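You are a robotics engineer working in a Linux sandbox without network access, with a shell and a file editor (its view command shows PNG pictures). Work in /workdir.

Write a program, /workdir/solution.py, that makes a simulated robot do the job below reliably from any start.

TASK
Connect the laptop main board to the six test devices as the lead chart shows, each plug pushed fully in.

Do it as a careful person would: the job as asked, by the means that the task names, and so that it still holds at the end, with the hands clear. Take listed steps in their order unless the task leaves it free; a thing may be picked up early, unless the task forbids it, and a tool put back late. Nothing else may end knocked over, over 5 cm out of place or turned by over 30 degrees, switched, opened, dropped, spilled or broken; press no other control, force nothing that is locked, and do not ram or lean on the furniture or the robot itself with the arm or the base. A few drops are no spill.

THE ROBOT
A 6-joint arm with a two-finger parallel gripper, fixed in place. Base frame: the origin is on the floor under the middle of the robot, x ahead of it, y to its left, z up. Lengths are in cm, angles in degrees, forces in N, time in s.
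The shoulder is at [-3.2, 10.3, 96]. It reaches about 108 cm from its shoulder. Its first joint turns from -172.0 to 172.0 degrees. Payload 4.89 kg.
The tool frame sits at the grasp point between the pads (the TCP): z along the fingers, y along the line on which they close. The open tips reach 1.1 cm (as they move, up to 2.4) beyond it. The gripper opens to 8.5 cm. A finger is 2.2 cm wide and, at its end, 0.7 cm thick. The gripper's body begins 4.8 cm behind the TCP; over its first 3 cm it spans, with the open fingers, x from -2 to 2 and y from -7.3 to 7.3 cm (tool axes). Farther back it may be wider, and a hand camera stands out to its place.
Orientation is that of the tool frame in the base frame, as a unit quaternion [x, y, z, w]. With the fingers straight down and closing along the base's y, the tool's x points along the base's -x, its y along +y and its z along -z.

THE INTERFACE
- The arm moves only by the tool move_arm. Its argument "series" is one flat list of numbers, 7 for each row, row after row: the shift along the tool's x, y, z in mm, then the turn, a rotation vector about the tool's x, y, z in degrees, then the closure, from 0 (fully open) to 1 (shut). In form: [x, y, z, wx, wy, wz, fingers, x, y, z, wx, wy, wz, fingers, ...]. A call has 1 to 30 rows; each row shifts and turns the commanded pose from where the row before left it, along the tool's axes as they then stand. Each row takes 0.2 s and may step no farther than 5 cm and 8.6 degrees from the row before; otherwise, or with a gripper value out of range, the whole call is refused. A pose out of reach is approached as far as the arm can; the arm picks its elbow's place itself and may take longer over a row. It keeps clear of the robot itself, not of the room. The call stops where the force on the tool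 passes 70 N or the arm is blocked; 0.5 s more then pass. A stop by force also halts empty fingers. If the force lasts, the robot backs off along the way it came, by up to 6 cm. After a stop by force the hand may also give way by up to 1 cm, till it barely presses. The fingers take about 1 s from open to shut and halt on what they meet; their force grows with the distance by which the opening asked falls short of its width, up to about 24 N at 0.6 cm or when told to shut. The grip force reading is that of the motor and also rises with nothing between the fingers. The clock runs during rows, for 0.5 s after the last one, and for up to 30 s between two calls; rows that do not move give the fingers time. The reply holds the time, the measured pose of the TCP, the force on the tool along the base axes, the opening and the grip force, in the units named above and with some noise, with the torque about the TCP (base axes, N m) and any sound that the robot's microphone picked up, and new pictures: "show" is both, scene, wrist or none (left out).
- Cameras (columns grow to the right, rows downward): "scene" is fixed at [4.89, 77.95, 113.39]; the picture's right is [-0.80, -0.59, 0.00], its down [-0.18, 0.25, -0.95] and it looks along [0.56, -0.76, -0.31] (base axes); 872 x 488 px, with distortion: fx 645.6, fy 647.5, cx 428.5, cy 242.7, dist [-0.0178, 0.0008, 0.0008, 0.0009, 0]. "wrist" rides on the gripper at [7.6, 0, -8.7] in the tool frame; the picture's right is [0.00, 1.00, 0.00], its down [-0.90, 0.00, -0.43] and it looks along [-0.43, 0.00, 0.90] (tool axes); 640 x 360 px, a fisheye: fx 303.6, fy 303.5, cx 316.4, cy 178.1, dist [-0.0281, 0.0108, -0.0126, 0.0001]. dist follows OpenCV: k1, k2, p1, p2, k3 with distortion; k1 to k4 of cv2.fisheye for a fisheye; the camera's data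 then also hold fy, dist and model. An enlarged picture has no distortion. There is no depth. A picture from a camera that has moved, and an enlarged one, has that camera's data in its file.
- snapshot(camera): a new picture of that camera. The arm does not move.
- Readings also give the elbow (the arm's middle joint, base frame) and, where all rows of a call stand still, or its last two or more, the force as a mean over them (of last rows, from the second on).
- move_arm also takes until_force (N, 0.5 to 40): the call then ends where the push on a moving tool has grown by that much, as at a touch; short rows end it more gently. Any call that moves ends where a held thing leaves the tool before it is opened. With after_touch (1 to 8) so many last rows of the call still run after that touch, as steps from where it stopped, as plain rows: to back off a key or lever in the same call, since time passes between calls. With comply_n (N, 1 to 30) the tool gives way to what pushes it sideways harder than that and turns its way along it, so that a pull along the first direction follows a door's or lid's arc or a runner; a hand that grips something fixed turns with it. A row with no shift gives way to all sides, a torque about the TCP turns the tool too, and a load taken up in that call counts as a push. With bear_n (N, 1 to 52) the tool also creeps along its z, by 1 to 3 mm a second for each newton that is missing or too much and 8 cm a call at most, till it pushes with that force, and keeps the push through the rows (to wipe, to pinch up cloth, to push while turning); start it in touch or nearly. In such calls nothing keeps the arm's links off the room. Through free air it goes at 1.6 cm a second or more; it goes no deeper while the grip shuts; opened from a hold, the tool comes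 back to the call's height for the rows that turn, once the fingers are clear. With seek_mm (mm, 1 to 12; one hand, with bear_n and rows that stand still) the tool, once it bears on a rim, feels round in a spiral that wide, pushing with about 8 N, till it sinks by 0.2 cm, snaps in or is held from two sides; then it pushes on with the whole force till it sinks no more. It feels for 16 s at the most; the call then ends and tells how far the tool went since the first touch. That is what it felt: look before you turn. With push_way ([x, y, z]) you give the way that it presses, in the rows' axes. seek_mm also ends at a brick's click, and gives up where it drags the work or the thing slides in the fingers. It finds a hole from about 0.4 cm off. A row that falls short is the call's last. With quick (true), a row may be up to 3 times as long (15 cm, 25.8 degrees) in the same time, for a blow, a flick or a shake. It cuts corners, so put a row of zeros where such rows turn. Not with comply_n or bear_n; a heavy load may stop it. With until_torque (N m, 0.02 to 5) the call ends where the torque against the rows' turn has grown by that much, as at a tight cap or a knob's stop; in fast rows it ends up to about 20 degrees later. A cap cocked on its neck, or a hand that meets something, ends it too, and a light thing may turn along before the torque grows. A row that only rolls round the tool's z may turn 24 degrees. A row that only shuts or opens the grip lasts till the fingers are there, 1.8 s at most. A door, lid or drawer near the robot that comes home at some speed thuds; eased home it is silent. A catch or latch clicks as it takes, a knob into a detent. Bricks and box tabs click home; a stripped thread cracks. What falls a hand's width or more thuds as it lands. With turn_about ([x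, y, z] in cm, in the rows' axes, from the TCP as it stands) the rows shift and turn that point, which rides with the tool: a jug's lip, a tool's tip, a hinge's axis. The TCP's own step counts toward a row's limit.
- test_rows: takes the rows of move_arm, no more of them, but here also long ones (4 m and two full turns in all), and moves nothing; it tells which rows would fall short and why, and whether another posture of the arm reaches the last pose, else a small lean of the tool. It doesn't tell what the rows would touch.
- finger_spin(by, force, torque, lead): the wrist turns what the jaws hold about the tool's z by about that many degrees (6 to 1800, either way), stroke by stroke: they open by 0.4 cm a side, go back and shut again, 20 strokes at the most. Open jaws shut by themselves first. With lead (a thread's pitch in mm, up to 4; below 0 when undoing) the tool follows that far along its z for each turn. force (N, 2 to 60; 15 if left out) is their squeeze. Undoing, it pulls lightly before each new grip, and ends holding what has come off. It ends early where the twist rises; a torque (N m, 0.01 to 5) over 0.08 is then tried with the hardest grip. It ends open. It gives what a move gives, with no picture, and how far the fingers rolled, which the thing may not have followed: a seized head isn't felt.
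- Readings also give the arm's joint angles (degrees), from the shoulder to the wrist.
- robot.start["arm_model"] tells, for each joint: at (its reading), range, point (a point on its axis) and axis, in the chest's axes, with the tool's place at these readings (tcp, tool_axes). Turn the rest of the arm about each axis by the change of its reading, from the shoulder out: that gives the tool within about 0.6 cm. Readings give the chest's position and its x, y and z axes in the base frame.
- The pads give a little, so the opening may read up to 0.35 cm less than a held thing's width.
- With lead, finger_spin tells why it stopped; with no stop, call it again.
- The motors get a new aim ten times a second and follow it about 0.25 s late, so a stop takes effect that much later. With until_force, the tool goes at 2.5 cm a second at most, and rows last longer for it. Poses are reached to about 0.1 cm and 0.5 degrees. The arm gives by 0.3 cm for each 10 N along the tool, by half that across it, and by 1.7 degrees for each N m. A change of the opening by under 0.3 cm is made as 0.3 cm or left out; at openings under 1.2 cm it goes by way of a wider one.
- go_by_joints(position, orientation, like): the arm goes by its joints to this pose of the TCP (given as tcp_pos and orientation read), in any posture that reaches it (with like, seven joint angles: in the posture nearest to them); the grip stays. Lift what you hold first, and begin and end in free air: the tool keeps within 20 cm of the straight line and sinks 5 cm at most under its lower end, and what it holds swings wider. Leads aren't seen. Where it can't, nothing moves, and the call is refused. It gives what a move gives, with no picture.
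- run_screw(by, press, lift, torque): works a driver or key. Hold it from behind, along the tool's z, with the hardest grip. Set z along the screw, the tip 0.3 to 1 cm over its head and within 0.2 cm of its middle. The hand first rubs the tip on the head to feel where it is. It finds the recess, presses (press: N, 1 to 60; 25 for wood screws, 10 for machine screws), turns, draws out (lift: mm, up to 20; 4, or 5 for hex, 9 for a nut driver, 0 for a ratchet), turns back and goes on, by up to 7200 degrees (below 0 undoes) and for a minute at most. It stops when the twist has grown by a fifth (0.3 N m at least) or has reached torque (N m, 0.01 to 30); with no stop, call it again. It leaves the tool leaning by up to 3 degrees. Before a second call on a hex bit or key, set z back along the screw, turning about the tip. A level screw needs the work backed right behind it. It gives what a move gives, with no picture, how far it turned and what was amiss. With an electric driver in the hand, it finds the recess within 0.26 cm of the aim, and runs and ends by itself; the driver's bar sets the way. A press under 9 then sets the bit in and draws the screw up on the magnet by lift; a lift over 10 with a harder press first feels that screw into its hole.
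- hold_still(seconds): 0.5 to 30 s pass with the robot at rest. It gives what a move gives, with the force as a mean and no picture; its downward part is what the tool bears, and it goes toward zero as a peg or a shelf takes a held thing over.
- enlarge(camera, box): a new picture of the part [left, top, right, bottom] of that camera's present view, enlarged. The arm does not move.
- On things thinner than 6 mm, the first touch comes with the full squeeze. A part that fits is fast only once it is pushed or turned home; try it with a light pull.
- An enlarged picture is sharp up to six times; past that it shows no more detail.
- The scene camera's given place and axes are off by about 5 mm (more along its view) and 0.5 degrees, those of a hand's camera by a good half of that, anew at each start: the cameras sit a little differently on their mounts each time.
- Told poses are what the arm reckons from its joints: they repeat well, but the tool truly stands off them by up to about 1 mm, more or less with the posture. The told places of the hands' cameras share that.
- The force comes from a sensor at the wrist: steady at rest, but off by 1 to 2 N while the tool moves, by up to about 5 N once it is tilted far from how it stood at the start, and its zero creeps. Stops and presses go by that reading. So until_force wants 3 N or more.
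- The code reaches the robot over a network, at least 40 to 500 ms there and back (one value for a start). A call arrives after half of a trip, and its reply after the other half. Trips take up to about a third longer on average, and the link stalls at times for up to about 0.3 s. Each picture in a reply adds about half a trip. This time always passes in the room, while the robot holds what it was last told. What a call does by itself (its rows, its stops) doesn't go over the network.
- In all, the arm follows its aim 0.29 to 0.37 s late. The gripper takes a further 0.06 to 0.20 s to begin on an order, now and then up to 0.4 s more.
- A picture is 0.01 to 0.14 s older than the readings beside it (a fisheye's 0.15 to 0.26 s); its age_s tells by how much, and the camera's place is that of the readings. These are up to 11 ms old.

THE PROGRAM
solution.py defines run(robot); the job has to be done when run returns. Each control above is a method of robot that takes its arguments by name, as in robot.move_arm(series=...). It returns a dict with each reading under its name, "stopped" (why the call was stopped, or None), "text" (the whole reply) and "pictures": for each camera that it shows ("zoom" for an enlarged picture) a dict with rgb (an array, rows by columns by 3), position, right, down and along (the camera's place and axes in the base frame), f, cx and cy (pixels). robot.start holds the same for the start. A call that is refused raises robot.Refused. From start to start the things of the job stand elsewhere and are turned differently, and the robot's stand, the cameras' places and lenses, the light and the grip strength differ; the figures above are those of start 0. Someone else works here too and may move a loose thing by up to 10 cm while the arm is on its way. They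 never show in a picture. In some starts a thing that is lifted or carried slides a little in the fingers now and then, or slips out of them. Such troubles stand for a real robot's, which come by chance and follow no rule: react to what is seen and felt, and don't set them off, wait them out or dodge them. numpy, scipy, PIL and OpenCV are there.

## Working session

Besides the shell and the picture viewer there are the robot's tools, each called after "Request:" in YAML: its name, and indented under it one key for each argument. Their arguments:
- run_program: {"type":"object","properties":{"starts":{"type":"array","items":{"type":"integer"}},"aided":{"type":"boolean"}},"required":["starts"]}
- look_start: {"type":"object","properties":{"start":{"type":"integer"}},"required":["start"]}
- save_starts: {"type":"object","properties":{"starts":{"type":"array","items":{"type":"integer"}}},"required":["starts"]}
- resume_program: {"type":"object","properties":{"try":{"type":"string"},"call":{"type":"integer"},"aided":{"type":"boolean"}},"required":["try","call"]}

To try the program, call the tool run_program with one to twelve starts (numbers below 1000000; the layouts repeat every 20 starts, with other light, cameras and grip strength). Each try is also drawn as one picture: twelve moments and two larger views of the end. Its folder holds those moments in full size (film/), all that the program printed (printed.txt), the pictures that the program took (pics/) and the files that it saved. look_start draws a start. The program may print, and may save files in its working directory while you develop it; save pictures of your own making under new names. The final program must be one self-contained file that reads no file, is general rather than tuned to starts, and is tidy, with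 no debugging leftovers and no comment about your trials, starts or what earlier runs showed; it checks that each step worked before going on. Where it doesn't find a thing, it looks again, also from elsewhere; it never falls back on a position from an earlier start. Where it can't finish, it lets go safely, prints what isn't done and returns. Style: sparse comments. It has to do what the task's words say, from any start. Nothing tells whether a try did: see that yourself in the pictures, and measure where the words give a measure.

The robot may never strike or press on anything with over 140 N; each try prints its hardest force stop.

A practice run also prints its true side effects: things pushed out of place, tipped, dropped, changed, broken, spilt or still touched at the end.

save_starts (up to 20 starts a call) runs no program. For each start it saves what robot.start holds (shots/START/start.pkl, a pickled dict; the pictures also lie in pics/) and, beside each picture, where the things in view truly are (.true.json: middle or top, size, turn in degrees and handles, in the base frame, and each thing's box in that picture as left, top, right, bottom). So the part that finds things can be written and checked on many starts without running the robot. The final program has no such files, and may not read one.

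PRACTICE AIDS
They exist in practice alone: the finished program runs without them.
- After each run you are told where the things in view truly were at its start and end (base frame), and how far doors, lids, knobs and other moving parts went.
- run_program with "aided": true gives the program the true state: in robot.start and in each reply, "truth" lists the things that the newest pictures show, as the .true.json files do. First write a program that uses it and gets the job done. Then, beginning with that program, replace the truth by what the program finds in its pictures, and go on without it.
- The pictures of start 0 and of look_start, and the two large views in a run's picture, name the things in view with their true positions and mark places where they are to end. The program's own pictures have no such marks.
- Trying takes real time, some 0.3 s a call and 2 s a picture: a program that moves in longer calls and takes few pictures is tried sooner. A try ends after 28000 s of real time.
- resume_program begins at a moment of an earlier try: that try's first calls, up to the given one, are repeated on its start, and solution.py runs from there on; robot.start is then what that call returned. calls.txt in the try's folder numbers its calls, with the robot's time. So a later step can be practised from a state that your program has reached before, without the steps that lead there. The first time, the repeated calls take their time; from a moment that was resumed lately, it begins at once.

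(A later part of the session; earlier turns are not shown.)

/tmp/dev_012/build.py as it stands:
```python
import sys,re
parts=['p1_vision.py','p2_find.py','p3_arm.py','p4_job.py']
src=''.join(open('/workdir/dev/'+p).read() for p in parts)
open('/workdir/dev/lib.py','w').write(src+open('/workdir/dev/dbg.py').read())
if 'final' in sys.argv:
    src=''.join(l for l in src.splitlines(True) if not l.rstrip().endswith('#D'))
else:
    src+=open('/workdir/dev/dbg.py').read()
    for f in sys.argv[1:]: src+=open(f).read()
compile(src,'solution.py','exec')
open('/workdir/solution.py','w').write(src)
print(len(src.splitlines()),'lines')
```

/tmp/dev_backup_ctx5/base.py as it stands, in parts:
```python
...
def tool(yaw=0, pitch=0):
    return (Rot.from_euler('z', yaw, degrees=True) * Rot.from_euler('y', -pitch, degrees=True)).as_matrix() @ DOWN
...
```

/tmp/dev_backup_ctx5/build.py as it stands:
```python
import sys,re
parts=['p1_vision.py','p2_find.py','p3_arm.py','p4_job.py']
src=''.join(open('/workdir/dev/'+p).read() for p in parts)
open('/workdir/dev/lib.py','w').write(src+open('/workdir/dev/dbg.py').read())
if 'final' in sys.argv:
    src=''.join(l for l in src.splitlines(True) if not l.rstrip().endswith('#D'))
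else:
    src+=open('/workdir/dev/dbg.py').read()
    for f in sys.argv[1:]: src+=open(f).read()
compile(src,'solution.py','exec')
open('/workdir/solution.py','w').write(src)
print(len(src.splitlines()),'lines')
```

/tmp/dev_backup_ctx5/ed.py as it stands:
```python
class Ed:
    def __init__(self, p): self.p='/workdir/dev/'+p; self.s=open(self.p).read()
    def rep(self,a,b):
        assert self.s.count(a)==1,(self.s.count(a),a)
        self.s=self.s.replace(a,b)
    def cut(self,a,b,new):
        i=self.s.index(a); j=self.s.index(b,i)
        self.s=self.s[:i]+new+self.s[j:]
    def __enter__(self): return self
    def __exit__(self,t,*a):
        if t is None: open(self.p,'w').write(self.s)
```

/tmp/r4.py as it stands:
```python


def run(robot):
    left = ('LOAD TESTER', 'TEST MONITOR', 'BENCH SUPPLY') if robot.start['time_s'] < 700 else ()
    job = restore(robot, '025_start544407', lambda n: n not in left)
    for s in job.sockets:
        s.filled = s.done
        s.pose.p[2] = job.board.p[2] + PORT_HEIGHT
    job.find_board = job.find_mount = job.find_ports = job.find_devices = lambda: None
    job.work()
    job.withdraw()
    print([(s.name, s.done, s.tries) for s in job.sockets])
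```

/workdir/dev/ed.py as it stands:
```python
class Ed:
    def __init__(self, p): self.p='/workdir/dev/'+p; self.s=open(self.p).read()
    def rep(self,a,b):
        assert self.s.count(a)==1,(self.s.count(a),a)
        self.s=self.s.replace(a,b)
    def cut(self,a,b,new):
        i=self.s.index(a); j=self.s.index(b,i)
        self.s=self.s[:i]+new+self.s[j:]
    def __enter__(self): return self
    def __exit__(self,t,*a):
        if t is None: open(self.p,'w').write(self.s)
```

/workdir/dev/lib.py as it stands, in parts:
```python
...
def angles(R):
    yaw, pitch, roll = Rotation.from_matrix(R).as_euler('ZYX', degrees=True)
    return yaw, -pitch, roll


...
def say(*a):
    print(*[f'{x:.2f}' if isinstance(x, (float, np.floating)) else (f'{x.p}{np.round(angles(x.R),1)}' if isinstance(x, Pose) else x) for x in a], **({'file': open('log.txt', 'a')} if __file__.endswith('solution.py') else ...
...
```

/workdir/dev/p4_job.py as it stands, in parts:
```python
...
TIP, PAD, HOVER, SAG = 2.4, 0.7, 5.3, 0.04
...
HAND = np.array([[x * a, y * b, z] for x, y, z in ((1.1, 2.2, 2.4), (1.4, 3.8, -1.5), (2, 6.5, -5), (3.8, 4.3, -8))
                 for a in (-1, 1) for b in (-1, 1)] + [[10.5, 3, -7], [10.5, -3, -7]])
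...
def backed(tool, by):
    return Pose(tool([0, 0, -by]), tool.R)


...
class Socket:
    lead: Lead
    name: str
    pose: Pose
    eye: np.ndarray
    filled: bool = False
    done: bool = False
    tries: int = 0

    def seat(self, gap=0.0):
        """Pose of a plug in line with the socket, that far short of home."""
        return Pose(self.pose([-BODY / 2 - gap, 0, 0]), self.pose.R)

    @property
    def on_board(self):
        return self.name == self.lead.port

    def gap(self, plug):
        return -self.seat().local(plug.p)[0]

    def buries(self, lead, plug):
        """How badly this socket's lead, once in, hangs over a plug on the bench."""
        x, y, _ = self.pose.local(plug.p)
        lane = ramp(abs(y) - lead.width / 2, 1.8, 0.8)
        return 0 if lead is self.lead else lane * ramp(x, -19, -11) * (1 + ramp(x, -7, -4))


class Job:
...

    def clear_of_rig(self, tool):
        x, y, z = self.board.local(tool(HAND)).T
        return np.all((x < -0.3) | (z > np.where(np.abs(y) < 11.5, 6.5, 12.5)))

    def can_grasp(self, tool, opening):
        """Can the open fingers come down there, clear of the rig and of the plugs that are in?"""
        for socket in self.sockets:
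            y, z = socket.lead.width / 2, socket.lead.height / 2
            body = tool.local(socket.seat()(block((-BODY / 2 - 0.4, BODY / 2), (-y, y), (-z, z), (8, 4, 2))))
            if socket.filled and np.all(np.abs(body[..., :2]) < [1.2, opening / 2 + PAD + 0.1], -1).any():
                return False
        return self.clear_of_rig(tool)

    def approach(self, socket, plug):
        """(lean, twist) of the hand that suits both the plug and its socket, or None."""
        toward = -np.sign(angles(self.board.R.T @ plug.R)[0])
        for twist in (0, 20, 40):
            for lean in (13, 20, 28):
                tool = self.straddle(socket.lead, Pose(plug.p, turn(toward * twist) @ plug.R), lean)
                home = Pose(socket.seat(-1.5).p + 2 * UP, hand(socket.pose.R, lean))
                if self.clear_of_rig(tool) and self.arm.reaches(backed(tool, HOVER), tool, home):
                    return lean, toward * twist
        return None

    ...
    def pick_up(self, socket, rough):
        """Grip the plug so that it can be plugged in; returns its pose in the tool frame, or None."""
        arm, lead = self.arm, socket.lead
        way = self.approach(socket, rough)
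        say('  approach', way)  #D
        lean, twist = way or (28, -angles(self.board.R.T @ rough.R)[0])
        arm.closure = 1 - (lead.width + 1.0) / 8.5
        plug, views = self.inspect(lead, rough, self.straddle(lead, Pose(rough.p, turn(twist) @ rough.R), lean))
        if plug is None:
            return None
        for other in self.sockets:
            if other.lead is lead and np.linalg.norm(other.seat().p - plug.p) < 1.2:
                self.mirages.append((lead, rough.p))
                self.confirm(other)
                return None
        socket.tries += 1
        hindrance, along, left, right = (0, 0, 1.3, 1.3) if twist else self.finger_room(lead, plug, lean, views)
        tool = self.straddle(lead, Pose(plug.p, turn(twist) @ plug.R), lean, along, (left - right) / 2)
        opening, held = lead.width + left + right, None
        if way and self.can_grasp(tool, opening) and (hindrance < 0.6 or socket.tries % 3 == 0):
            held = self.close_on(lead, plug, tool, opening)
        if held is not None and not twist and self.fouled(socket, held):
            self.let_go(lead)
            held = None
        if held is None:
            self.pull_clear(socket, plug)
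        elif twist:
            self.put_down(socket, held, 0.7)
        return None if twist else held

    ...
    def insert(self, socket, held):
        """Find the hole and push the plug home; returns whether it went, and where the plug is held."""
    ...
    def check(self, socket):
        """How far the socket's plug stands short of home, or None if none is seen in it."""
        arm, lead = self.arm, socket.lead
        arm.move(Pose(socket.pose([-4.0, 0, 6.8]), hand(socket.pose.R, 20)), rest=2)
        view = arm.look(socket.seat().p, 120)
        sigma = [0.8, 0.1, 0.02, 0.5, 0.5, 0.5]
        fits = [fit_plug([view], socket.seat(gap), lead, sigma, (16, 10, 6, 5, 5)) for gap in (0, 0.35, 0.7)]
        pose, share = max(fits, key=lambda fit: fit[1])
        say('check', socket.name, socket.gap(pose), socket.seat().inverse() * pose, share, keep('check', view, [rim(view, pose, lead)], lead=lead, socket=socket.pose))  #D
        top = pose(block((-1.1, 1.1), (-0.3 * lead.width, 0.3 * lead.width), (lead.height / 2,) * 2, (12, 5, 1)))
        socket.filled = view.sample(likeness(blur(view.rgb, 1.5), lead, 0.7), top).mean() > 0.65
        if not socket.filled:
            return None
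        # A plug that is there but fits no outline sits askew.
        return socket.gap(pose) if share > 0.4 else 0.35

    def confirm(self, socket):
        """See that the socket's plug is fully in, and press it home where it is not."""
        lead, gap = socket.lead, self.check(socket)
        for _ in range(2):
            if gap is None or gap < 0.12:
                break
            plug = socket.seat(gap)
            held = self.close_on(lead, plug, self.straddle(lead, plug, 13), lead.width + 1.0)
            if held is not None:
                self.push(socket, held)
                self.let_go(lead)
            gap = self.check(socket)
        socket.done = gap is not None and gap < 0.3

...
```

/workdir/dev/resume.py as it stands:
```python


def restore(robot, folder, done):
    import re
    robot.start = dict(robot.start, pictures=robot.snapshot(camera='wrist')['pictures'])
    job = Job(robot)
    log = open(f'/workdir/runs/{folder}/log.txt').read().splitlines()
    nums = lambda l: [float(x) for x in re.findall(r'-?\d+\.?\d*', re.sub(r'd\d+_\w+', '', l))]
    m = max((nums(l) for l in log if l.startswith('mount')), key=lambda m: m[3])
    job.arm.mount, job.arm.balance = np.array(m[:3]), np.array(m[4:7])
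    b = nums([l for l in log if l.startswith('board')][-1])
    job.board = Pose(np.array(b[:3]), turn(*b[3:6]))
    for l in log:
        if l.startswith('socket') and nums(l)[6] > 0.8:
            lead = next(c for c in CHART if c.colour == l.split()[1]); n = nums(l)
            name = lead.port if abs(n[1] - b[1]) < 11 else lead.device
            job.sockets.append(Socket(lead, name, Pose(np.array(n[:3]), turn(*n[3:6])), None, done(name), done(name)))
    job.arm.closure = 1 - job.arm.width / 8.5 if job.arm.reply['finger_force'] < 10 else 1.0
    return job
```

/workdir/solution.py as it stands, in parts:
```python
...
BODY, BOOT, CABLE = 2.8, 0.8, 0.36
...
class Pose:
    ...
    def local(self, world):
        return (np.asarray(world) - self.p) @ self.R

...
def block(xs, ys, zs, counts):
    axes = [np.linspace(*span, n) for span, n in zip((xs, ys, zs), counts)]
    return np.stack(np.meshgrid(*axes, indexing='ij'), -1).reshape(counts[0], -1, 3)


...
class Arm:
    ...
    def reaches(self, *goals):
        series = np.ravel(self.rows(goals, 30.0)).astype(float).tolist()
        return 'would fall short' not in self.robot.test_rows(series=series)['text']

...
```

```bash
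cd /workdir && cat > /tmp/e.py <<'E'
import sys; sys.path.insert(0,'dev')
from ed import Ed
with Ed('p4_job.py') as e:
    e.rep('''    tries: int = 0
''','''    tries: int = 0
    flush: float = 0.05  # the least gap that the camera has read here
''')
    e.rep('''        # A plug that is there but fits no outline sits askew.
        return socket.gap(pose) if share > 0.4 else 0.35
''','''        if share < 0.4:
            return 0.35  # there, but askew
        socket.flush = np.clip(socket.gap(pose), -0.15, socket.flush)
        return socket.gap(pose) - socket.flush
''')
    e.rep('''gap is None or gap < 0.12:''','''gap is None or gap < 0.08:''')
    e.cut('    def clear_of_rig(self, tool):','    def approach(self, socket, plug):','''    def can_grasp(self, tool, opening):
        """Can the open fingers come down there, clear of the rig and of the plugs that are in?"""
        for socket in self.sockets:
            y, z = socket.lead.width / 2, socket.lead.height / 2
            plug = np.concatenate([block((-BODY / 2, BODY / 2), (-y, y), (-z, z), (8, 4, 2)),
                                   block((-BODY / 2 - BOOT, 0), (-0.3, 0.3), (-0.3, 0.3), (8, 4, 2))])
            across = np.abs(tool.local(socket.seat()(plug))[..., :2])
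            if socket.filled and np.all(across < [1.15, opening / 2 + PAD], -1).any():
                return False
        x, y, z = self.board.local(tool(HAND)).T
        return np.all((x < -0.3) | (z > np.where(np.abs(y) < 11.5, 6.5, 12.5)))

''')
    e.rep('''                if self.clear_of_rig(tool) and self.arm.reaches(backed(tool, HOVER), tool, home):''',
'''                opening = socket.lead.width + (2.6 if twist else 1.0)
                if self.can_grasp(tool, opening) and self.arm.reaches(backed(tool, HOVER), tool, home):''')
E
python3 /tmp/e.py; python3 dev/build.py dev/resume.py /tmp/r4.py; grep -n clear_of_rig solution.py
```

```text
1226 lines
```

Request:
resume_program:
  try: "025_start544407"
  call: 802

```text
start 544407: the program ran to its end; ended at 1552 s after 292 calls; force stops 0; side effects: none; picture: runs/030_start544407/film.png
truly, at the start (base frame, cm): red test lead middle [59.6, 20.7, 74.3]; red plug middle [66.4, 17.5, 74.5], turned -83.0 degrees; red plug middle [65.4, 25.4, 74.5], turned -83.0 degrees; blue test lead middle [57.1, 23.1, 74.2]; blue plug middle [67.1, 12.7, 74.5], turned -91.0 degrees; blue plug middle [67.6, 33.0, 74.5], turned -91.0 degrees; yellow test lead middle [51.1, 25.4, 74.2]; yellow plug middle [65.4, 9.3, 74.6], turned -89.0 degrees; yellow plug middle [65.0, 41.9, 74.6], turned -89.0 degrees; white test lead middle [53.9, -8.0, 74.2]; white plug middle [70.8, 5.3, 74.4], turned -95.0 degrees; white plug middle [65.0, -26.7, 74.4], turned -101.0 degrees; orange test lead middle [55.9, -9.0, 74.2]; orange plug middle [68.1, -1.4, 74.4], turned -104.0 degrees; orange plug middle [63.5, -21.2, 74.4], turned -103.0 degrees; green test lead middle [54.4, -1.4, 74.5]
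truly, at the end (base frame, cm): red test lead middle [69.8, 18.3, 77.1]; red plug middle [72.7, 24.1, 77.6], turned -88.0 degrees; red plug middle [72.7, 16.2, 77.6], turned -90.0 degrees; blue test lead middle [62.5, 22.5, 75.7]; blue plug middle [72.6, 12.6, 77.6], turned -90.0 degrees; blue plug middle [72.7, 32.9, 77.6], turned -90.0 degrees; yellow test lead middle [58.6, 24.8, 75.1]; yellow plug middle [72.9, 9.0, 77.6], turned -90.0 degrees; yellow plug middle [72.9, 41.6, 77.6], turned -90.0 degrees; white test lead middle [58.7, -10.2, 75.2]; white plug middle [72.7, 5.4, 77.6], turned -90.0 degrees; white plug middle [72.6, -27.3, 77.5], turned -90.0 degrees; orange test lead middle [64.2, -9.2, 76.3]; orange plug middle [72.5, 1.8, 77.6], turned -90.0 degrees; orange plug middle [72.5, -18.5, 77.6], turned -90.0 degrees; green test lead middle [66.4, -5.9, 77.0]
[('POWER', np.True_, 2), ('VIDEO', np.True_, 0), ('NETWORK', np.True_, 0), ('USB', np.True_, 0), ('TYPE C', np.True_, 0), ('AUDIO', np.True_, 0), ('DISK DOCK', np.True_, 0), ('LOAD TESTER', np.True_, 4), ('TEST SPEAKER', np.True_, 0), ('BENCH SUPPLY', np.True_, 0), ('TEST MONITOR', np.True_, 2), ('NETWORK HUB', np.True_, 0)]
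```

```bash
cd /workdir && grep -v "    push\|offer\|^d[0-9]*_plan\|relaxed\|snagged? 0.0[0-4]\|  down\|in hand\|at grip" runs/030_start544407/log.txt | awk '!(/^check/ && $(NF-1)>0.8 && !/DISK|BENCH/)' | cut -c1-125; ls runs/030_start544407/*plan.jpg | head -12 | tr '\n' ' '
```

```text
check DISK DOCK 0.23 [-0.23  0.14  0.  ][-0.1  0.1  0. ] 0.34 d001_check
  grip 1.60 24.80 [-1.02  1.83 -0.9 ]
check DISK DOCK -0.03 [ 0.03 -0.04  0.  ][-0.2  0.3  0. ] 0.85 d002_check
check LOAD TESTER 0.35 [-0.35  0.07  0.  ][-0. -0. -0.] 0.04 d003_check
check POWER 0.02 [-0.02  0.04  0.  ][-0. -0.  0.] 0.12 d010_check
check BENCH SUPPLY 0.08 [-0.08  0.02 -0.  ][-0.1  0.  -0.1] 0.65 d011_check
check TEST MONITOR 0.04 [-0.04 -0.15 -0.  ][-0.1 -0.1  0.1] 0.32 d012_check
===== POWER red t 1195.90
  approach (13, np.float64(-0.0))
inspect [62.98 31.49 74.55][10.1 -0.   0. ] -> [62.94 31.48 74.6 ][10.8  2.6 -0. ] 0.83 d017_look d018_look
  room [0.58 0.   0.5  0.5 ] [0.   0.58 0.   1.05 0.   0.6  0.   1.07]
  grip 1.09 24.70 [-0.61  0.34 -0.44]
  snagged? 0.05
lost 0.31
  put down [66.95 16.12 74.55][ 0.1 -0.   0. ]
===== POWER red t 1235.30
  approach (13, np.float64(0.0))
inspect [68.43 28.95 74.55][-49.9  -0.    0. ] -> [68.36 29.03 74.52][-50.   0.   0.] 0.99 d023_look d024_look
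  room [0.  0.  0.5 0.5] [0. 0. 0. 0. 0. 0. 0. 0.]
  grip 1.12 25.20 [ 0.02 -0.27 -1.03]
check POWER -0.11 [ 0.11 -0.   -0.  ][-0.1 -0.1 -0. ] 0.68 d027_check
===== LOAD TESTER orange t 1290.60
  approach None
inspect [ 71.63 -26.44  74.4 ][-35.9  -0.    0. ] -> [ 72.04 -26.95  74.5 ][-34.4  -1.2  -4. ] 0.79 d031_look d032_look
  cable 0.01 0.03 0.06 0.09 0.12 0.15 0.18 0.21 0.24 0.27 0.30 0.33 d033_cable
  grip 0.31 24.60 [-0.11 -0.67 -0.63]
  put down [ 67.02 -18.96  74.4 ][ 0.1 -0.   0. ]
===== TEST MONITOR blue t 1326.30
  approach (20, np.float64(40.0))
inspect [70.34 22.35 74.55][-47.9  -0.    0. ] -> [70.19 22.42 74.91][-29.7 -15.1   0.3] 0.77 d040_look d041_look
  cable 0.01 0.03 0.06 0.09 0.12 0.15 0.18 0.23 0.26 0.27 0.30 0.33 d042_cable
  grip 0.28 21.80 [-0.33 -0.62 -0.46]
  put down [66.93 28.94 74.55][ 0.1 -0.   0. ]
STOP stopped in row 2: the force on the tool changed by as much as was asked; the commanded pose now lies on the row's line, 
===== TEST MONITOR blue t 1362.10
  approach (13, np.float64(0.0))
inspect [66.98 28.2  74.55][-13.9  -0.    0. ] -> [66.72 28.27 74.76][-13.3 -13.7   0.1] 1.00 d049_look d050_look
  room [0.  0.  0.5 0.5] [0. 0. 0. 0. 0. 0. 0. 0.]
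  grip 1.99 25.00 [-0.57 -0.7  -0.25]
===== LOAD TESTER orange t 1413.40
  approach None
inspect [ 71.38 -25.84  74.4 ][-25.9  -0.    0. ] -> [ 71.23 -25.81  74.4 ][-26.4  -1.1  -0.2] 0.97 d057_look d058_look
  cable 0.01 0.03 0.06 0.09 0.12 0.15 0.18 0.21 0.24 0.27 0.30 0.33 d059_cable
  grip 0.36 21.40 [-0.34 -0.49 -0.76]
  put down [ 67.02 -19.32  74.4 ][ 0.1 -0.   0. ]
===== LOAD TESTER orange t 1447.20
  approach (13, np.float64(0.0))
inspect [ 71.23 -24.59  74.4 ][-17.9  -0.    0. ] -> [ 70.93 -24.49  74.4 ][-18.   -1.5   0.8] 0.97 d066_look d067_look
  room [0.  0.  0.5 0.5] [0. 0. 0. 0. 0. 0. 0. 0.]
  cable 0.00 0.03 0.06 0.09 0.12 0.15 0.18 0.21 0.24 0.27 0.30 0.33 d068_cable
  grip 0.36 24.50 [-0.21 -0.36 -1.25]
  put down [ 67.02 -19.5   74.4 ][ 0.1 -0.   0. ]
===== LOAD TESTER orange t 1483.10
  approach (13, np.float64(0.0))
inspect [ 70.58 -24.45  74.4 ][-17.9  -0.    0. ] -> [ 70.54 -24.44  74.38][-18.1  -1.2   0.3] 0.97 d075_look d076_look
  room [0.  0.  0.5 0.5] [0. 0. 0. 0. 0. 0. 0. 0.]
  grip 1.32 24.60 [-0.44 -0.33 -0.92]
check DISK DOCK -0.04 [ 0.04 -0.02  0.01][-0.2  0.5  0. ] 0.90 d080_check
check POWER -0.09 [ 0.09 -0.01 -0.  ][-0.2 -0.  -0. ] 0.74 d088_check
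check BENCH SUPPLY 0.04 [-0.04 -0.04 -0.  ][ 0.5  0.  -0.1] 0.71 d089_check
runs/030_start544407/d014_plan.jpg runs/030_start544407/d015_plan.jpg runs/030_start544407/d016_plan.jpg runs/030_start544407/d020_plan.jpg runs/030_start544407/d021_plan.jpg runs/030_start544407/d022_plan.jpg runs/030_start544407/d028_plan.jpg runs/030_start544407/d029_plan.jpg runs/030_start544407/d030_plan.jpg runs/030_start544407/d037_plan.jpg runs/030_start544407/d038_plan.jpg runs/030_start544407/d039_plan.jpg 
```

```bash
cd /workdir && cat > /tmp/e.py <<'E'
import sys; sys.path.insert(0,'dev')
from ed import Ed
with Ed('p4_job.py') as e:
    e.rep('''        way = self.approach(socket, rough)
        say('  approach', way)  #D
        lean, twist = way or (28, -angles(self.board.R.T @ rough.R)[0])
''','''        lean, twist = self.approach(socket, rough) or (28, -angles(self.board.R.T @ rough.R)[0])
''')
    e.rep('''        socket.tries += 1
''','''        socket.tries += 1
        way = self.approach(socket, plug)
        say('  approach', way)  #D
        lean, twist = way or (lean, twist)
''')
E
python3 /tmp/e.py; python3 dev/build.py
```

```text
1196 lines
```

Request:
run_program:
  starts: [544407,630013,641133,652207,663303,674414,685509,696616,707719,718802,729917,731018]

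```text
start 544407: the program ran to its end; ended at 706 s after 496 calls; force stops 0; side effects: none; picture: runs/031_start544407/film.png
truly, at the start (base frame, cm): red test lead middle [59.6, 20.7, 74.3]; red plug middle [66.4, 17.5, 74.5], turned -83.0 degrees; red plug middle [65.4, 25.4, 74.5], turned -83.0 degrees; blue test lead middle [57.1, 23.1, 74.2]; blue plug middle [67.1, 12.7, 74.5], turned -91.0 degrees; blue plug middle [67.6, 33.0, 74.5], turned -91.0 degrees; yellow test lead middle [51.1, 25.4, 74.2]; yellow plug middle [65.4, 9.3, 74.6], turned -89.0 degrees; yellow plug middle [65.0, 41.9, 74.6], turned -89.0 degrees; white test lead middle [53.9, -8.0, 74.2]; white plug middle [70.8, 5.3, 74.4], turned -95.0 degrees; white plug middle [65.0, -26.7, 74.4], turned -101.0 degrees; orange test lead middle [55.9, -9.0, 74.2]; orange plug middle [68.1, -1.4, 74.4], turned -104.0 degrees; orange plug middle [63.5, -21.2, 74.4], turned -103.0 degrees; green test lead middle [54.4, -1.4, 74.5]
truly, at the end (base frame, cm): red test lead middle [66.4, 20.2, 77.2]; red plug middle [72.7, 16.2, 77.6], turned -90.0 degrees; red plug middle [72.7, 24.2, 77.6], turned -90.0 degrees; blue test lead middle [62.6, 22.7, 75.6]; blue plug middle [72.7, 12.6, 77.6], turned -90.0 degrees; blue plug middle [72.7, 32.9, 77.6], turned -90.0 degrees; yellow test lead middle [58.6, 25.0, 75.2]; yellow plug middle [72.9, 9.0, 77.6], turned -90.0 degrees; yellow plug middle [72.9, 41.6, 77.6], turned -90.0 degrees; white test lead middle [58.7, -10.1, 75.3]; white plug middle [72.7, 5.4, 77.6], turned -90.0 degrees; white plug middle [72.6, -27.2, 77.6], turned -90.0 degrees; orange test lead middle [62.6, -8.3, 75.6]; orange plug middle [72.5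, 1.8, 77.6], turned -90.0 degrees; orange plug middle [72.5, -18.5, 77.6], turned -90.0 degrees; green test lead middle [66.4, -5.8, 77.2]
tries [2, 1, 1, 1, 1, 1, 1, 1, 1, 1, 1, 1]
All twelve plugs are in.

start 630013: the program ran to its end; ended at 866 s after 550 calls; force stops 0; side effects: none; picture: runs/031_start630013/film.png
truly, at the start (base frame, cm): red test lead middle [65.9, 37.0, 74.3]; red plug middle [70.3, 30.9, 74.5], turned -111.0 degrees; red plug middle [73.2, 38.4, 74.5], turned -111.0 degrees; blue test lead middle [61.9, 32.8, 74.2]; blue plug middle [72.1, 22.6, 74.5], turned -90.0 degrees; blue plug middle [72.1, 42.9, 74.5], turned -90.0 degrees; yellow test lead middle [59.7, 32.5, 74.2]; yellow plug middle [74.3, 16.6, 74.6], turned -87.0 degrees; yellow plug middle [73.3, 49.2, 74.6], turned -88.0 degrees; white test lead middle [52.5, 0.0, 73.1]; white plug middle [64.7, 18.9, 74.5], turned -78.0 degrees; white plug middle [67.4, -15.1, 74.4], turned -86.0 degrees; orange test lead middle [58.6, 5.9, 74.2]; orange plug middle [72.0, 11.1, 74.4], turned -114.0 degrees; orange plug middle [63.9, -7.5, 74.4], turned -113.0 degrees; green test lead middle [58.3, 5.5, 74.3]
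truly, at the end (base frame, cm): red test lead middle [71.4, 30.2, 77.2]; red plug middle [77.7, 26.2, 77.6], turned -90.0 degrees; red plug middle [77.7, 34.2, 77.6], turned -90.0 degrees; blue test lead middle [67.6, 32.7, 75.5]; blue plug middle [77.7, 22.6, 77.6], turned -90.0 degrees; blue plug middle [77.6, 42.9, 77.5], turned -90.0 degrees; yellow test lead middle [63.7, 34.5, 75.2]; yellow plug middle [77.9, 19.0, 77.6], turned -90.0 degrees; yellow plug middle [77.9, 51.6, 77.6], turned -90.0 degrees; white test lead middle [63.6, -0.5, 75.2]; white plug middle [77.7, 15.4, 77.6], turned -90.0 degrees; white plug middle [77.7, -17.2, 77.6], turned -90.0 degrees; orange test lead middle [67.6, 1.7, 75.6]; orange plug middle [77.5, 11.8, 77.6], turned -90.0 degrees; orange plug middle [77.5, -8.5, 77.6], turned -90.0 degrees; green test lead middle [71.4, 4.2, 77.3]
tries [1, 1, 2, 1, 1, 1, 1, 1, 1, 1, 1, 1]
All twelve plugs are in.

start 641133: the program ran to its end; ended at 788 s after 528 calls; force stops 0; side effects: none; picture: runs/031_start641133/film.png
truly, at the start (base frame, cm): red test lead middle [65.9, 37.0, 74.3]; red plug middle [70.3, 30.9, 74.5], turned -111.0 degrees; red plug middle [73.2, 38.4, 74.5], turned -111.0 degrees; blue test lead middle [61.9, 32.8, 74.2]; blue plug middle [72.1, 22.6, 74.5], turned -90.0 degrees; blue plug middle [72.1, 42.9, 74.5], turned -90.0 degrees; yellow test lead middle [59.7, 32.5, 74.2]; yellow plug middle [74.3, 16.6, 74.6], turned -87.0 degrees; yellow plug middle [73.3, 49.2, 74.6], turned -88.0 degrees; white test lead middle [52.5, 0.0, 73.1]; white plug middle [64.7, 18.9, 74.5], turned -78.0 degrees; white plug middle [67.4, -15.1, 74.4], turned -86.0 degrees; orange test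 lead middle [58.6, 5.9, 74.2]; orange plug middle [72.0, 11.1, 74.4], turned -114.0 degrees; orange plug middle [63.9, -7.5, 74.4], turned -113.0 degrees; green test lead middle [58.3, 5.5, 74.3]
truly, at the end (base frame, cm): red test lead middle [71.4, 30.2, 77.2]; red plug middle [77.7, 26.2, 77.6], turned -90.0 degrees; red plug middle [77.7, 34.2, 77.6], turned -90.0 degrees; blue test lead middle [67.6, 32.7, 75.6]; blue plug middle [77.7, 22.6, 77.6], turned -90.0 degrees; blue plug middle [77.7, 42.9, 77.6], turned -90.0 degrees; yellow test lead middle [63.7, 34.5, 75.1]; yellow plug middle [77.9, 19.0, 77.6], turned -90.0 degrees; yellow plug middle [77.9, 51.6, 77.6], turned -90.0 degrees; white test lead middle [63.6, -0.5, 75.2]; white plug middle [77.7, 15.4, 77.6], turned -90.0 degrees; white plug middle [77.7, -17.2, 77.6], turned -90.0 degrees; orange test lead middle [67.6, 1.7, 75.6]; orange plug middle [77.5, 11.8, 77.6], turned -90.0 degrees; orange plug middle [77.5, -8.5, 77.6], turned -90.0 degrees; green test lead middle [71.4, 4.2, 77.3]
tries [1, 1, 2, 1, 2, 1, 1, 1, 1, 1, 1, 1]
All twelve plugs are in.

start 652207: the program ran to its end; ended at 682 s after 514 calls; force stops 0; side effects: none; picture: runs/031_start652207/film.png
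truly, at the start (base frame, cm): red test lead middle [59.6, 20.7, 74.3]; red plug middle [66.4, 17.5, 74.5], turned -83.0 degrees; red plug middle [65.4, 25.4, 74.5], turned -83.0 degrees; blue test lead middle [57.1, 23.1, 74.2]; blue plug middle [67.1, 12.7, 74.5], turned -91.0 degrees; blue plug middle [67.6, 33.0, 74.5], turned -91.0 degrees; yellow test lead middle [51.1, 25.4, 74.2]; yellow plug middle [65.4, 9.3, 74.6], turned -89.0 degrees; yellow plug middle [65.0, 41.9, 74.6], turned -89.0 degrees; white test lead middle [53.9, -8.0, 74.2]; white plug middle [70.8, 5.3, 74.4], turned -95.0 degrees; white plug middle [65.0, -26.7, 74.4], turned -101.0 degrees; orange test lead middle [55.9, -9.0, 74.2]; orange plug middle [68.1, -1.4, 74.4], turned -104.0 degrees; orange plug middle [63.5, -21.2, 74.4], turned -103.0 degrees; green test lead middle [54.4, -1.4, 74.5]
truly, at the end (base frame, cm): red test lead middle [66.4, 20.2, 77.0]; red plug middle [72.7, 16.2, 77.5], turned -90.0 degrees; red plug middle [72.7, 24.2, 77.6], turned -90.0 degrees; blue test lead middle [62.6, 22.7, 75.5]; blue plug middle [72.6, 12.6, 77.6], turned -90.0 degrees; blue plug middle [72.7, 32.9, 77.6], turned -90.0 degrees; yellow test lead middle [58.6, 25.0, 75.1]; yellow plug middle [72.9, 9.0, 77.6], turned -90.0 degrees; yellow plug middle [72.9, 41.6, 77.6], turned -90.0 degrees; white test lead middle [58.7, -10.3, 75.2]; white plug middle [72.7, 5.4, 77.6], turned -90.0 degrees; white plug middle [72.6, -27.2, 77.6], turned -90.0 degrees; orange test lead middle [62.6, -8.3, 75.6]; orange plug middle [72.5, 1.8, 77.6], turned -90.0 degrees; orange plug middle [72.5, -18.5, 77.6], turned -90.0 degrees; green test lead middle [66.4, -5.8, 77.1]
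tries [2, 1, 1, 1, 1, 1, 1, 1, 1, 1, 1, 1]
All twelve plugs are in.

start 663303: the program ran to its end; ended at 692 s after 501 calls; force stops 0; side effects: none; picture: runs/031_start663303/film.png
truly, at the start (base frame, cm): red test lead middle [60.9, 22.9, 74.3]; red plug middle [66.2, 17.6, 74.5], turned -102.0 degrees; red plug middle [68.0, 25.4, 74.5], turned -102.0 degrees; blue test lead middle [56.9, 22.5, 74.2]; blue plug middle [67.5, 12.6, 74.5], turned -89.0 degrees; blue plug middle [67.0, 32.9, 74.5], turned -89.0 degrees; yellow test lead middle [51.4, 24.3, 74.2]; yellow plug middle [69.1, 8.3, 74.6], turned -76.0 degrees; yellow plug middle [61.5, 40.0, 74.6], turned -76.0 degrees; white test lead middle [47.6, -9.9, 73.2]; white plug middle [60.6, 7.1, 74.4], turned -87.0 degrees; white plug middle [62.2, -25.5, 74.4], turned -87.0 degrees; orange test lead middle [59.0, -6.9, 74.2]; orange plug middle [71.6, 0.1, 74.4], turned -106.0 degrees; orange plug middle [66.0, -19.4, 74.4], turned -106.0 degrees; green test lead middle [56.0, -5.7, 74.6]
truly, at the end (base frame, cm): red test lead middle [66.4, 20.2, 77.2]; red plug middle [72.7, 16.2, 77.6], turned -90.0 degrees; red plug middle [72.7, 24.2, 77.6], turned -90.0 degrees; blue test lead middle [62.6, 22.7, 75.5]; blue plug middle [72.6, 12.6, 77.6], turned -90.0 degrees; blue plug middle [72.6, 32.9, 77.6], turned -90.0 degrees; yellow test lead middle [59.0, 27.5, 75.2]; yellow plug middle [72.9, 9.0, 77.6], turned -90.0 degrees; yellow plug middle [72.9, 41.6, 77.6], turned -90.0 degrees; white test lead middle [58.6, -10.3, 75.2]; white plug middle [72.7, 5.4, 77.6], turned -90.0 degrees; white plug middle [72.7, -27.2, 77.6], turned -90.0 degrees; orange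 test lead middle [62.6, -8.3, 75.6]; orange plug middle [72.5, 1.8, 77.6], turned -90.0 degrees; orange plug middle [72.5, -18.5, 77.6], turned -90.0 degrees; green test lead middle [66.4, -5.8, 77.2]
tries [1, 1, 2, 1, 1, 1, 1, 1, 1, 1, 1, 1]
All twelve plugs are in.

start 674414: the program ran to its end; ended at 733 s after 500 calls; force stops 0; side effects: none; picture: runs/031_start674414/film.png
truly, at the start (base frame, cm): red test lead middle [57.3, 26.5, 74.3]; red plug middle [64.6, 24.6, 74.5], turned -72.0 degrees; red plug middle [62.2, 32.2, 74.5], turned -72.0 degrees; blue test lead middle [46.2, 32.5, 74.2]; blue plug middle [56.4, 21.8, 74.5], turned -96.0 degrees; blue plug middle [56.7, 42.0, 74.5], turned -94.0 degrees; yellow test lead middle [46.7, 27.2, 74.3]; yellow plug middle [65.1, 15.9, 74.6], turned -72.0 degrees; yellow plug middle [55.6, 47.1, 74.6], turned -70.0 degrees; white test lead middle [45.8, -1.5, 74.3]; white plug middle [58.7, 15.5, 74.4], turned -91.0 degrees; white plug middle [60.3, -17.4, 74.4], turned -87.0 degrees; orange test lead middle [47.6, 1.6, 74.2]; orange plug middle [58.5, 11.1, 74.4], turned -94.0 degrees; orange plug middle [57.1, -9.2, 74.4], turned -94.0 degrees; green test lead middle [56.7, 8.0, 74.3]
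truly, at the end (base frame, cm): red test lead middle [61.3, 30.2, 77.3]; red plug middle [67.7, 26.2, 77.6], turned -90.0 degrees; red plug middle [67.7, 34.2, 77.6], turned -90.0 degrees; blue test lead middle [57.5, 32.6, 75.5]; blue plug middle [67.6, 22.6, 77.5], turned -90.0 degrees; blue plug middle [67.6, 42.9, 77.6], turned -90.0 degrees; yellow test lead middle [54.6, 31.9, 75.2]; yellow plug middle [67.8, 19.0, 77.6], turned -89.0 degrees; yellow plug middle [67.8, 51.6, 77.6], turned -90.0 degrees; white test lead middle [53.8, 0.0, 75.2]; white plug middle [67.7, 15.4, 77.6], turned -90.0 degrees; white plug middle [67.7, -17.2, 77.6], turned -90.0 degrees; orange test lead middle [57.6, 1.7, 75.6]; orange plug middle [67.5, 11.8, 77.6], turned -90.0 degrees; orange plug middle [67.5, -8.5, 77.6], turned -90.0 degrees; green test lead middle [61.5, 3.3, 77.3]
tries [1, 1, 2, 1, 1, 1, 1, 1, 1, 1, 1, 1]
All twelve plugs are in.

start 685509: the program ran to its end; ended at 766 s after 486 calls; force stops 0; side effects: none; picture: runs/031_start685509/film.png
truly, at the start (base frame, cm): red test lead middle [64.1, 28.0, 74.3]; red plug middle [71.9, 27.3, 74.5], turned -58.0 degrees; red plug middle [67.7, 34.0, 74.5], turned -58.0 degrees; blue test lead middle [57.2, 36.1, 74.2]; blue plug middle [65.4, 24.2, 74.5], turned -101.0 degrees; blue plug middle [69.3, 44.1, 74.5], turned -101.0 degrees; yellow test lead middle [56.2, 34.6, 74.2]; yellow plug middle [72.2, 20.0, 74.6], turned -83.0 degrees; yellow plug middle [68.4, 52.4, 74.6], turned -83.0 degrees; white test lead middle [52.1, 1.3, 73.4]; white plug middle [68.0, 15.5, 74.4], turned -98.0 degrees; white plug middle [63.7, -16.8, 74.4], turned -98.0 degrees; orange test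 lead middle [61.7, -2.1, 74.2]; orange plug middle [69.1, 10.2, 74.4], turned -76.0 degrees; orange plug middle [74.1, -9.4, 74.4], turned -76.0 degrees; green test lead middle [64.7, 0.1, 74.3]
truly, at the end (base frame, cm): red test lead middle [71.4, 30.9, 77.1]; red plug middle [77.7, 26.2, 77.6], turned -90.0 degrees; red plug middle [77.7, 34.2, 77.6], turned -90.0 degrees; blue test lead middle [67.6, 32.7, 75.6]; blue plug middle [77.6, 22.6, 77.6], turned -90.0 degrees; blue plug middle [77.6, 42.9, 77.6], turned -90.0 degrees; yellow test lead middle [63.7, 34.6, 75.1]; yellow plug middle [77.8, 19.0, 77.6], turned -90.0 degrees; yellow plug middle [77.9, 51.6, 77.6], turned -90.0 degrees; white test lead middle [63.7, -0.2, 75.3]; white plug middle [77.7, 15.4, 77.6], turned -90.0 degrees; white plug middle [77.7, -17.2, 77.6], turned -90.0 degrees; orange test lead middle [67.6, 1.7, 75.6]; orange plug middle [77.5, 11.8, 77.6], turned -90.0 degrees; orange plug middle [77.5, -8.5, 77.6], turned -90.0 degrees; green test lead middle [71.4, 4.2, 77.3]
tries [1, 1, 1, 1, 1, 1, 1, 1, 1, 1, 1, 1]
All twelve plugs are in.

start 696616: the program ran to its end; ended at 686 s after 483 calls; force stops 0; side effects: none; picture: runs/031_start696616/film.png
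truly, at the start (base frame, cm): red test lead middle [59.1, 34.9, 74.3]; red plug middle [65.2, 30.5, 74.5], turned -93.0 degrees; red plug middle [65.7, 38.5, 74.5], turned -93.0 degrees; blue test lead middle [52.2, 43.4, 74.3]; blue plug middle [55.8, 29.1, 74.6], turned -125.0 degrees; blue plug middle [66.1, 46.5, 74.5], turned -122.0 degrees; yellow test lead middle [54.3, 41.4, 74.3]; yellow plug middle [70.5, 27.0, 74.6], turned -82.0 degrees; yellow plug middle [65.8, 59.2, 74.6], turned -80.0 degrees; white test lead middle [48.3, 3.2, 73.6]; white plug middle [61.8, 19.9, 74.4], turned -88.0 degrees; white plug middle [62.8, -12.7, 74.4], turned -88.0 degrees; orange test lead middle [57.7, 9.5, 74.2]; orange plug middle [70.0, 18.0, 74.4], turned -102.0 degrees; orange plug middle [65.7, -1.8, 74.4], turned -102.0 degrees; green test lead middle [57.4, 10.3, 74.3]
truly, at the end (base frame, cm): red test lead middle [66.4, 35.2, 77.3]; red plug middle [72.7, 31.2, 77.6], turned -90.0 degrees; red plug middle [72.7, 39.2, 77.6], turned -90.0 degrees; blue test lead middle [62.4, 37.9, 75.7]; blue plug middle [72.7, 27.6, 77.6], turned -90.0 degrees; blue plug middle [72.7, 47.9, 77.6], turned -90.0 degrees; yellow test lead middle [60.2, 38.6, 75.2]; yellow plug middle [72.9, 24.0, 77.6], turned -90.0 degrees; yellow plug middle [72.9, 56.6, 77.6], turned -90.0 degrees; white test lead middle [58.6, 4.4, 75.3]; white plug middle [72.7, 20.4, 77.6], turned -90.0 degrees; white plug middle [72.6, -12.2, 77.6], turned -90.0 degrees; orange test lead middle [62.5, 6.0, 75.6]; orange plug middle [72.5, 16.8, 77.6], turned -90.0 degrees; orange plug middle [72.5, -3.5, 77.6], turned -90.0 degrees; green test lead middle [66.4, 9.2, 77.3]
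tries [1, 1, 1, 1, 1, 1, 1, 1, 1, 1, 1, 1]
All twelve plugs are in.

start 707719: the program ran to its end; ended at 831 s after 482 calls; force stops 0; side effects: none; picture: runs/031_start707719/film.png
truly, at the start (base frame, cm): red test lead middle [78.1, 25.6, 74.3]; red plug middle [85.4, 23.8, 74.5], turned -71.0 degrees; red plug middle [82.8, 31.4, 74.5], turned -71.0 degrees; blue test lead middle [69.2, 26.9, 74.2]; blue plug middle [80.4, 17.8, 74.5], turned -85.0 degrees; blue plug middle [78.5, 38.0, 74.5], turned -85.0 degrees; yellow test lead middle [61.9, 29.5, 73.0]; yellow plug middle [75.1, 12.6, 74.6], turned -92.0 degrees; yellow plug middle [76.5, 45.2, 74.6], turned -92.0 degrees; white test lead middle [70.8, -4.8, 74.2]; white plug middle [86.2, 10.1, 74.4], turned -95.0 degrees; white plug middle [83.2, -22.3, 74.4], turned -95.0 degrees; orange test lead middle [73.8, -5.9, 74.2]; orange plug middle [84.5, 3.8, 74.4], turned -93.0 degrees; orange plug middle [83.5, -16.5, 74.4], turned -93.0 degrees; green test lead middle [70.2, 0.7, 74.6]
truly, at the end (base frame, cm): red test lead middle [81.3, 25.2, 77.3]; red plug middle [87.7, 21.2, 77.6], turned -90.0 degrees; red plug middle [87.7, 29.2, 77.7], turned -90.0 degrees; blue test lead middle [77.6, 27.7, 75.6]; blue plug middle [87.6, 17.6, 77.6], turned -90.0 degrees; blue plug middle [87.6, 37.9, 77.6], turned -90.0 degrees; yellow test lead middle [73.6, 29.7, 75.2]; yellow plug middle [87.9, 14.0, 77.6], turned -90.0 degrees; yellow plug middle [87.9, 46.6, 77.6], turned -90.0 degrees; white test lead middle [73.7, -5.2, 75.2]; white plug middle [87.7, 10.4, 77.6], turned -90.0 degrees; white plug middle [87.7, -22.2, 77.6], turned -90.0 degrees; orange test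 lead middle [77.6, -3.3, 75.6]; orange plug middle [87.5, 6.8, 77.6], turned -90.0 degrees; orange plug middle [87.5, -13.5, 77.6], turned -90.0 degrees; green test lead middle [81.4, -0.8, 77.2]
tries [1, 1, 1, 1, 1, 1, 1, 1, 1, 1, 1, 1]
All twelve plugs are in.

start 718802: the program ran to its end; ended at 685 s after 512 calls; force stops 0; side effects: none; picture: runs/031_start718802/film.png
truly, at the start (base frame, cm): red test lead middle [60.2, 26.0, 74.3]; red plug middle [65.1, 20.3, 74.5], turned -107.0 degrees; red plug middle [67.4, 28.0, 74.5], turned -107.0 degrees; blue test lead middle [51.7, 27.1, 74.2]; blue plug middle [58.0, 14.1, 74.5], turned -114.0 degrees; blue plug middle [65.0, 32.8, 74.5], turned -110.0 degrees; yellow test lead middle [53.7, 23.1, 74.4]; yellow plug middle [71.2, 9.4, 74.6], turned -81.0 degrees; yellow plug middle [64.2, 41.2, 74.6], turned -77.0 degrees; white test lead middle [50.8, -13.0, 74.2]; white plug middle [62.3, 5.1, 74.4], turned -82.0 degrees; white plug middle [67.0, -27.2, 74.4], turned -82.0 degrees; orange test lead middle [56.4, -8.7, 74.2]; orange plug middle [66.4, 1.7, 74.4], turned -89.0 degrees; orange plug middle [66.8, -18.6, 74.4], turned -89.0 degrees; green test lead middle [63.8, 2.3, 74.7]
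truly, at the end (base frame, cm): red test lead middle [66.4, 20.2, 77.2]; red plug middle [72.7, 16.2, 77.6], turned -90.0 degrees; red plug middle [72.7, 24.2, 77.6], turned -90.0 degrees; blue test lead middle [62.6, 22.7, 75.6]; blue plug middle [72.7, 12.6, 77.6], turned -90.0 degrees; blue plug middle [72.7, 32.9, 77.6], turned -90.0 degrees; yellow test lead middle [58.7, 24.5, 75.1]; yellow plug middle [72.9, 9.0, 77.6], turned -90.0 degrees; yellow plug middle [72.9, 41.6, 77.6], turned -90.0 degrees; white test lead middle [58.6, -11.3, 75.2]; white plug middle [72.7, 5.4, 77.6], turned -90.0 degrees; white plug middle [72.6, -27.3, 77.6], turned -90.0 degrees; orange test lead middle [62.6, -8.3, 75.6]; orange plug middle [72.5, 1.8, 77.6], turned -90.0 degrees; orange plug middle [72.5, -18.5, 77.6], turned -90.0 degrees; green test lead middle [66.4, -5.8, 77.8]
tries [1, 1, 1, 1, 1, 1, 1, 1, 2, 1, 1, 1]
All twelve plugs are in.

start 729917: the program ran to its end; ended at 825 s after 474 calls; force stops 0; side effects: none; picture: runs/031_start729917/film.png
truly, at the start (base frame, cm): red test lead middle [74.0, 18.2, 74.3]; red plug middle [81.4, 16.9, 74.5], turned -68.0 degrees; red plug middle [78.4, 24.3, 74.5], turned -68.0 degrees; blue test lead middle [69.5, 22.3, 74.2]; blue plug middle [80.2, 12.5, 74.5], turned -88.0 degrees; blue plug middle [79.5, 32.8, 74.5], turned -88.0 degrees; yellow test lead middle [53.5, 18.8, 71.6]; yellow plug middle [67.6, 4.0, 74.8], turned -82.0 degrees; yellow plug middle [65.5, 36.5, 74.7], turned -86.0 degrees; white test lead middle [53.3, -5.0, 71.7]; white plug middle [67.5, 10.9, 74.5], turned -89.0 degrees; white plug middle [65.7, -21.7, 74.5], turned -92.0 degrees; orange test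 lead middle [65.1, -4.1, 74.2]; orange plug middle [80.1, 0.4, 74.4], turned -124.0 degrees; orange plug middle [68.8, -16.4, 74.4], turned -124.0 degrees; green test lead middle [73.0, -7.7, 74.3]
truly, at the end (base frame, cm): red test lead middle [76.3, 20.2, 77.3]; red plug middle [82.7, 16.2, 77.6], turned -90.0 degrees; red plug middle [82.7, 24.2, 77.7], turned -90.0 degrees; blue test lead middle [72.6, 22.7, 75.6]; blue plug middle [82.7, 12.6, 77.6], turned -90.0 degrees; blue plug middle [82.7, 32.9, 77.6], turned -90.0 degrees; yellow test lead middle [68.7, 24.4, 75.1]; yellow plug middle [82.9, 9.0, 77.6], turned -90.0 degrees; yellow plug middle [82.9, 41.6, 77.6], turned -90.0 degrees; white test lead middle [68.8, -11.3, 75.2]; white plug middle [82.7, 5.4, 77.6], turned -90.0 degrees; white plug middle [82.6, -27.2, 77.6], turned -90.0 degrees; orange test lead middle [72.7, -10.1, 75.6]; orange plug middle [82.5, 1.8, 77.6], turned -90.0 degrees; orange plug middle [82.5, -18.5, 77.6], turned -90.0 degrees; green test lead middle [76.4, -5.8, 77.3]
tries [1, 1, 1, 1, 1, 1, 1, 1, 1, 1, 1, 1]
All twelve plugs are in.

start 731018: the program ran to its end; ended at 735 s after 470 calls; force stops 0; side effects: none; picture: runs/031_start731018/film.png
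truly, at the start (base frame, cm): red test lead middle [73.5, 24.7, 74.3]; red plug middle [77.9, 18.6, 74.5], turned -112.0 degrees; red plug middle [80.8, 26.1, 74.5], turned -112.0 degrees; blue test lead middle [68.9, 20.8, 74.2]; blue plug middle [80.9, 12.6, 74.5], turned -80.0 degrees; blue plug middle [77.3, 32.6, 74.5], turned -80.0 degrees; yellow test lead middle [69.2, 22.5, 74.2]; yellow plug middle [85.1, 4.8, 74.6], turned -84.0 degrees; yellow plug middle [81.7, 37.3, 74.6], turned -84.0 degrees; white test lead middle [65.7, -14.6, 74.2]; white plug middle [75.5, 4.5, 74.4], turned -77.0 degrees; white plug middle [83.1, -27.2, 74.4], turned -77.0 degrees; orange test lead middle [69.5, -8.9, 74.2]; orange plug middle [80.3, 0.6, 74.4], turned -93.0 degrees; orange plug middle [79.1, -19.6, 74.4], turned -93.0 degrees; green test lead middle [71.2, -6.3, 74.3]
truly, at the end (base frame, cm): red test lead middle [81.4, 20.2, 77.2]; red plug middle [87.7, 16.2, 77.6], turned -90.0 degrees; red plug middle [87.7, 24.2, 77.6], turned -90.0 degrees; blue test lead middle [77.6, 22.7, 75.6]; blue plug middle [87.6, 12.6, 77.6], turned -90.0 degrees; blue plug middle [87.7, 32.9, 77.6], turned -90.0 degrees; yellow test lead middle [73.6, 26.9, 75.2]; yellow plug middle [87.9, 9.0, 77.6], turned -90.0 degrees; yellow plug middle [87.9, 41.6, 77.6], turned -90.0 degrees; white test lead middle [73.6, -11.0, 75.3]; white plug middle [87.7, 5.4, 77.6], turned -90.0 degrees; white plug middle [87.6, -27.3, 77.6], turned -90.0 degrees; orange test lead middle [77.6, -8.3, 75.6]; orange plug middle [87.5, 1.7, 77.6], turned -90.0 degrees; orange plug middle [87.5, -18.6, 77.6], turned -90.0 degrees; green test lead middle [81.4, -5.8, 77.1]
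tries [1, 1, 1, 1, 1, 1, 1, 1, 1, 1, 1, 1]
All twelve plugs are in.
```

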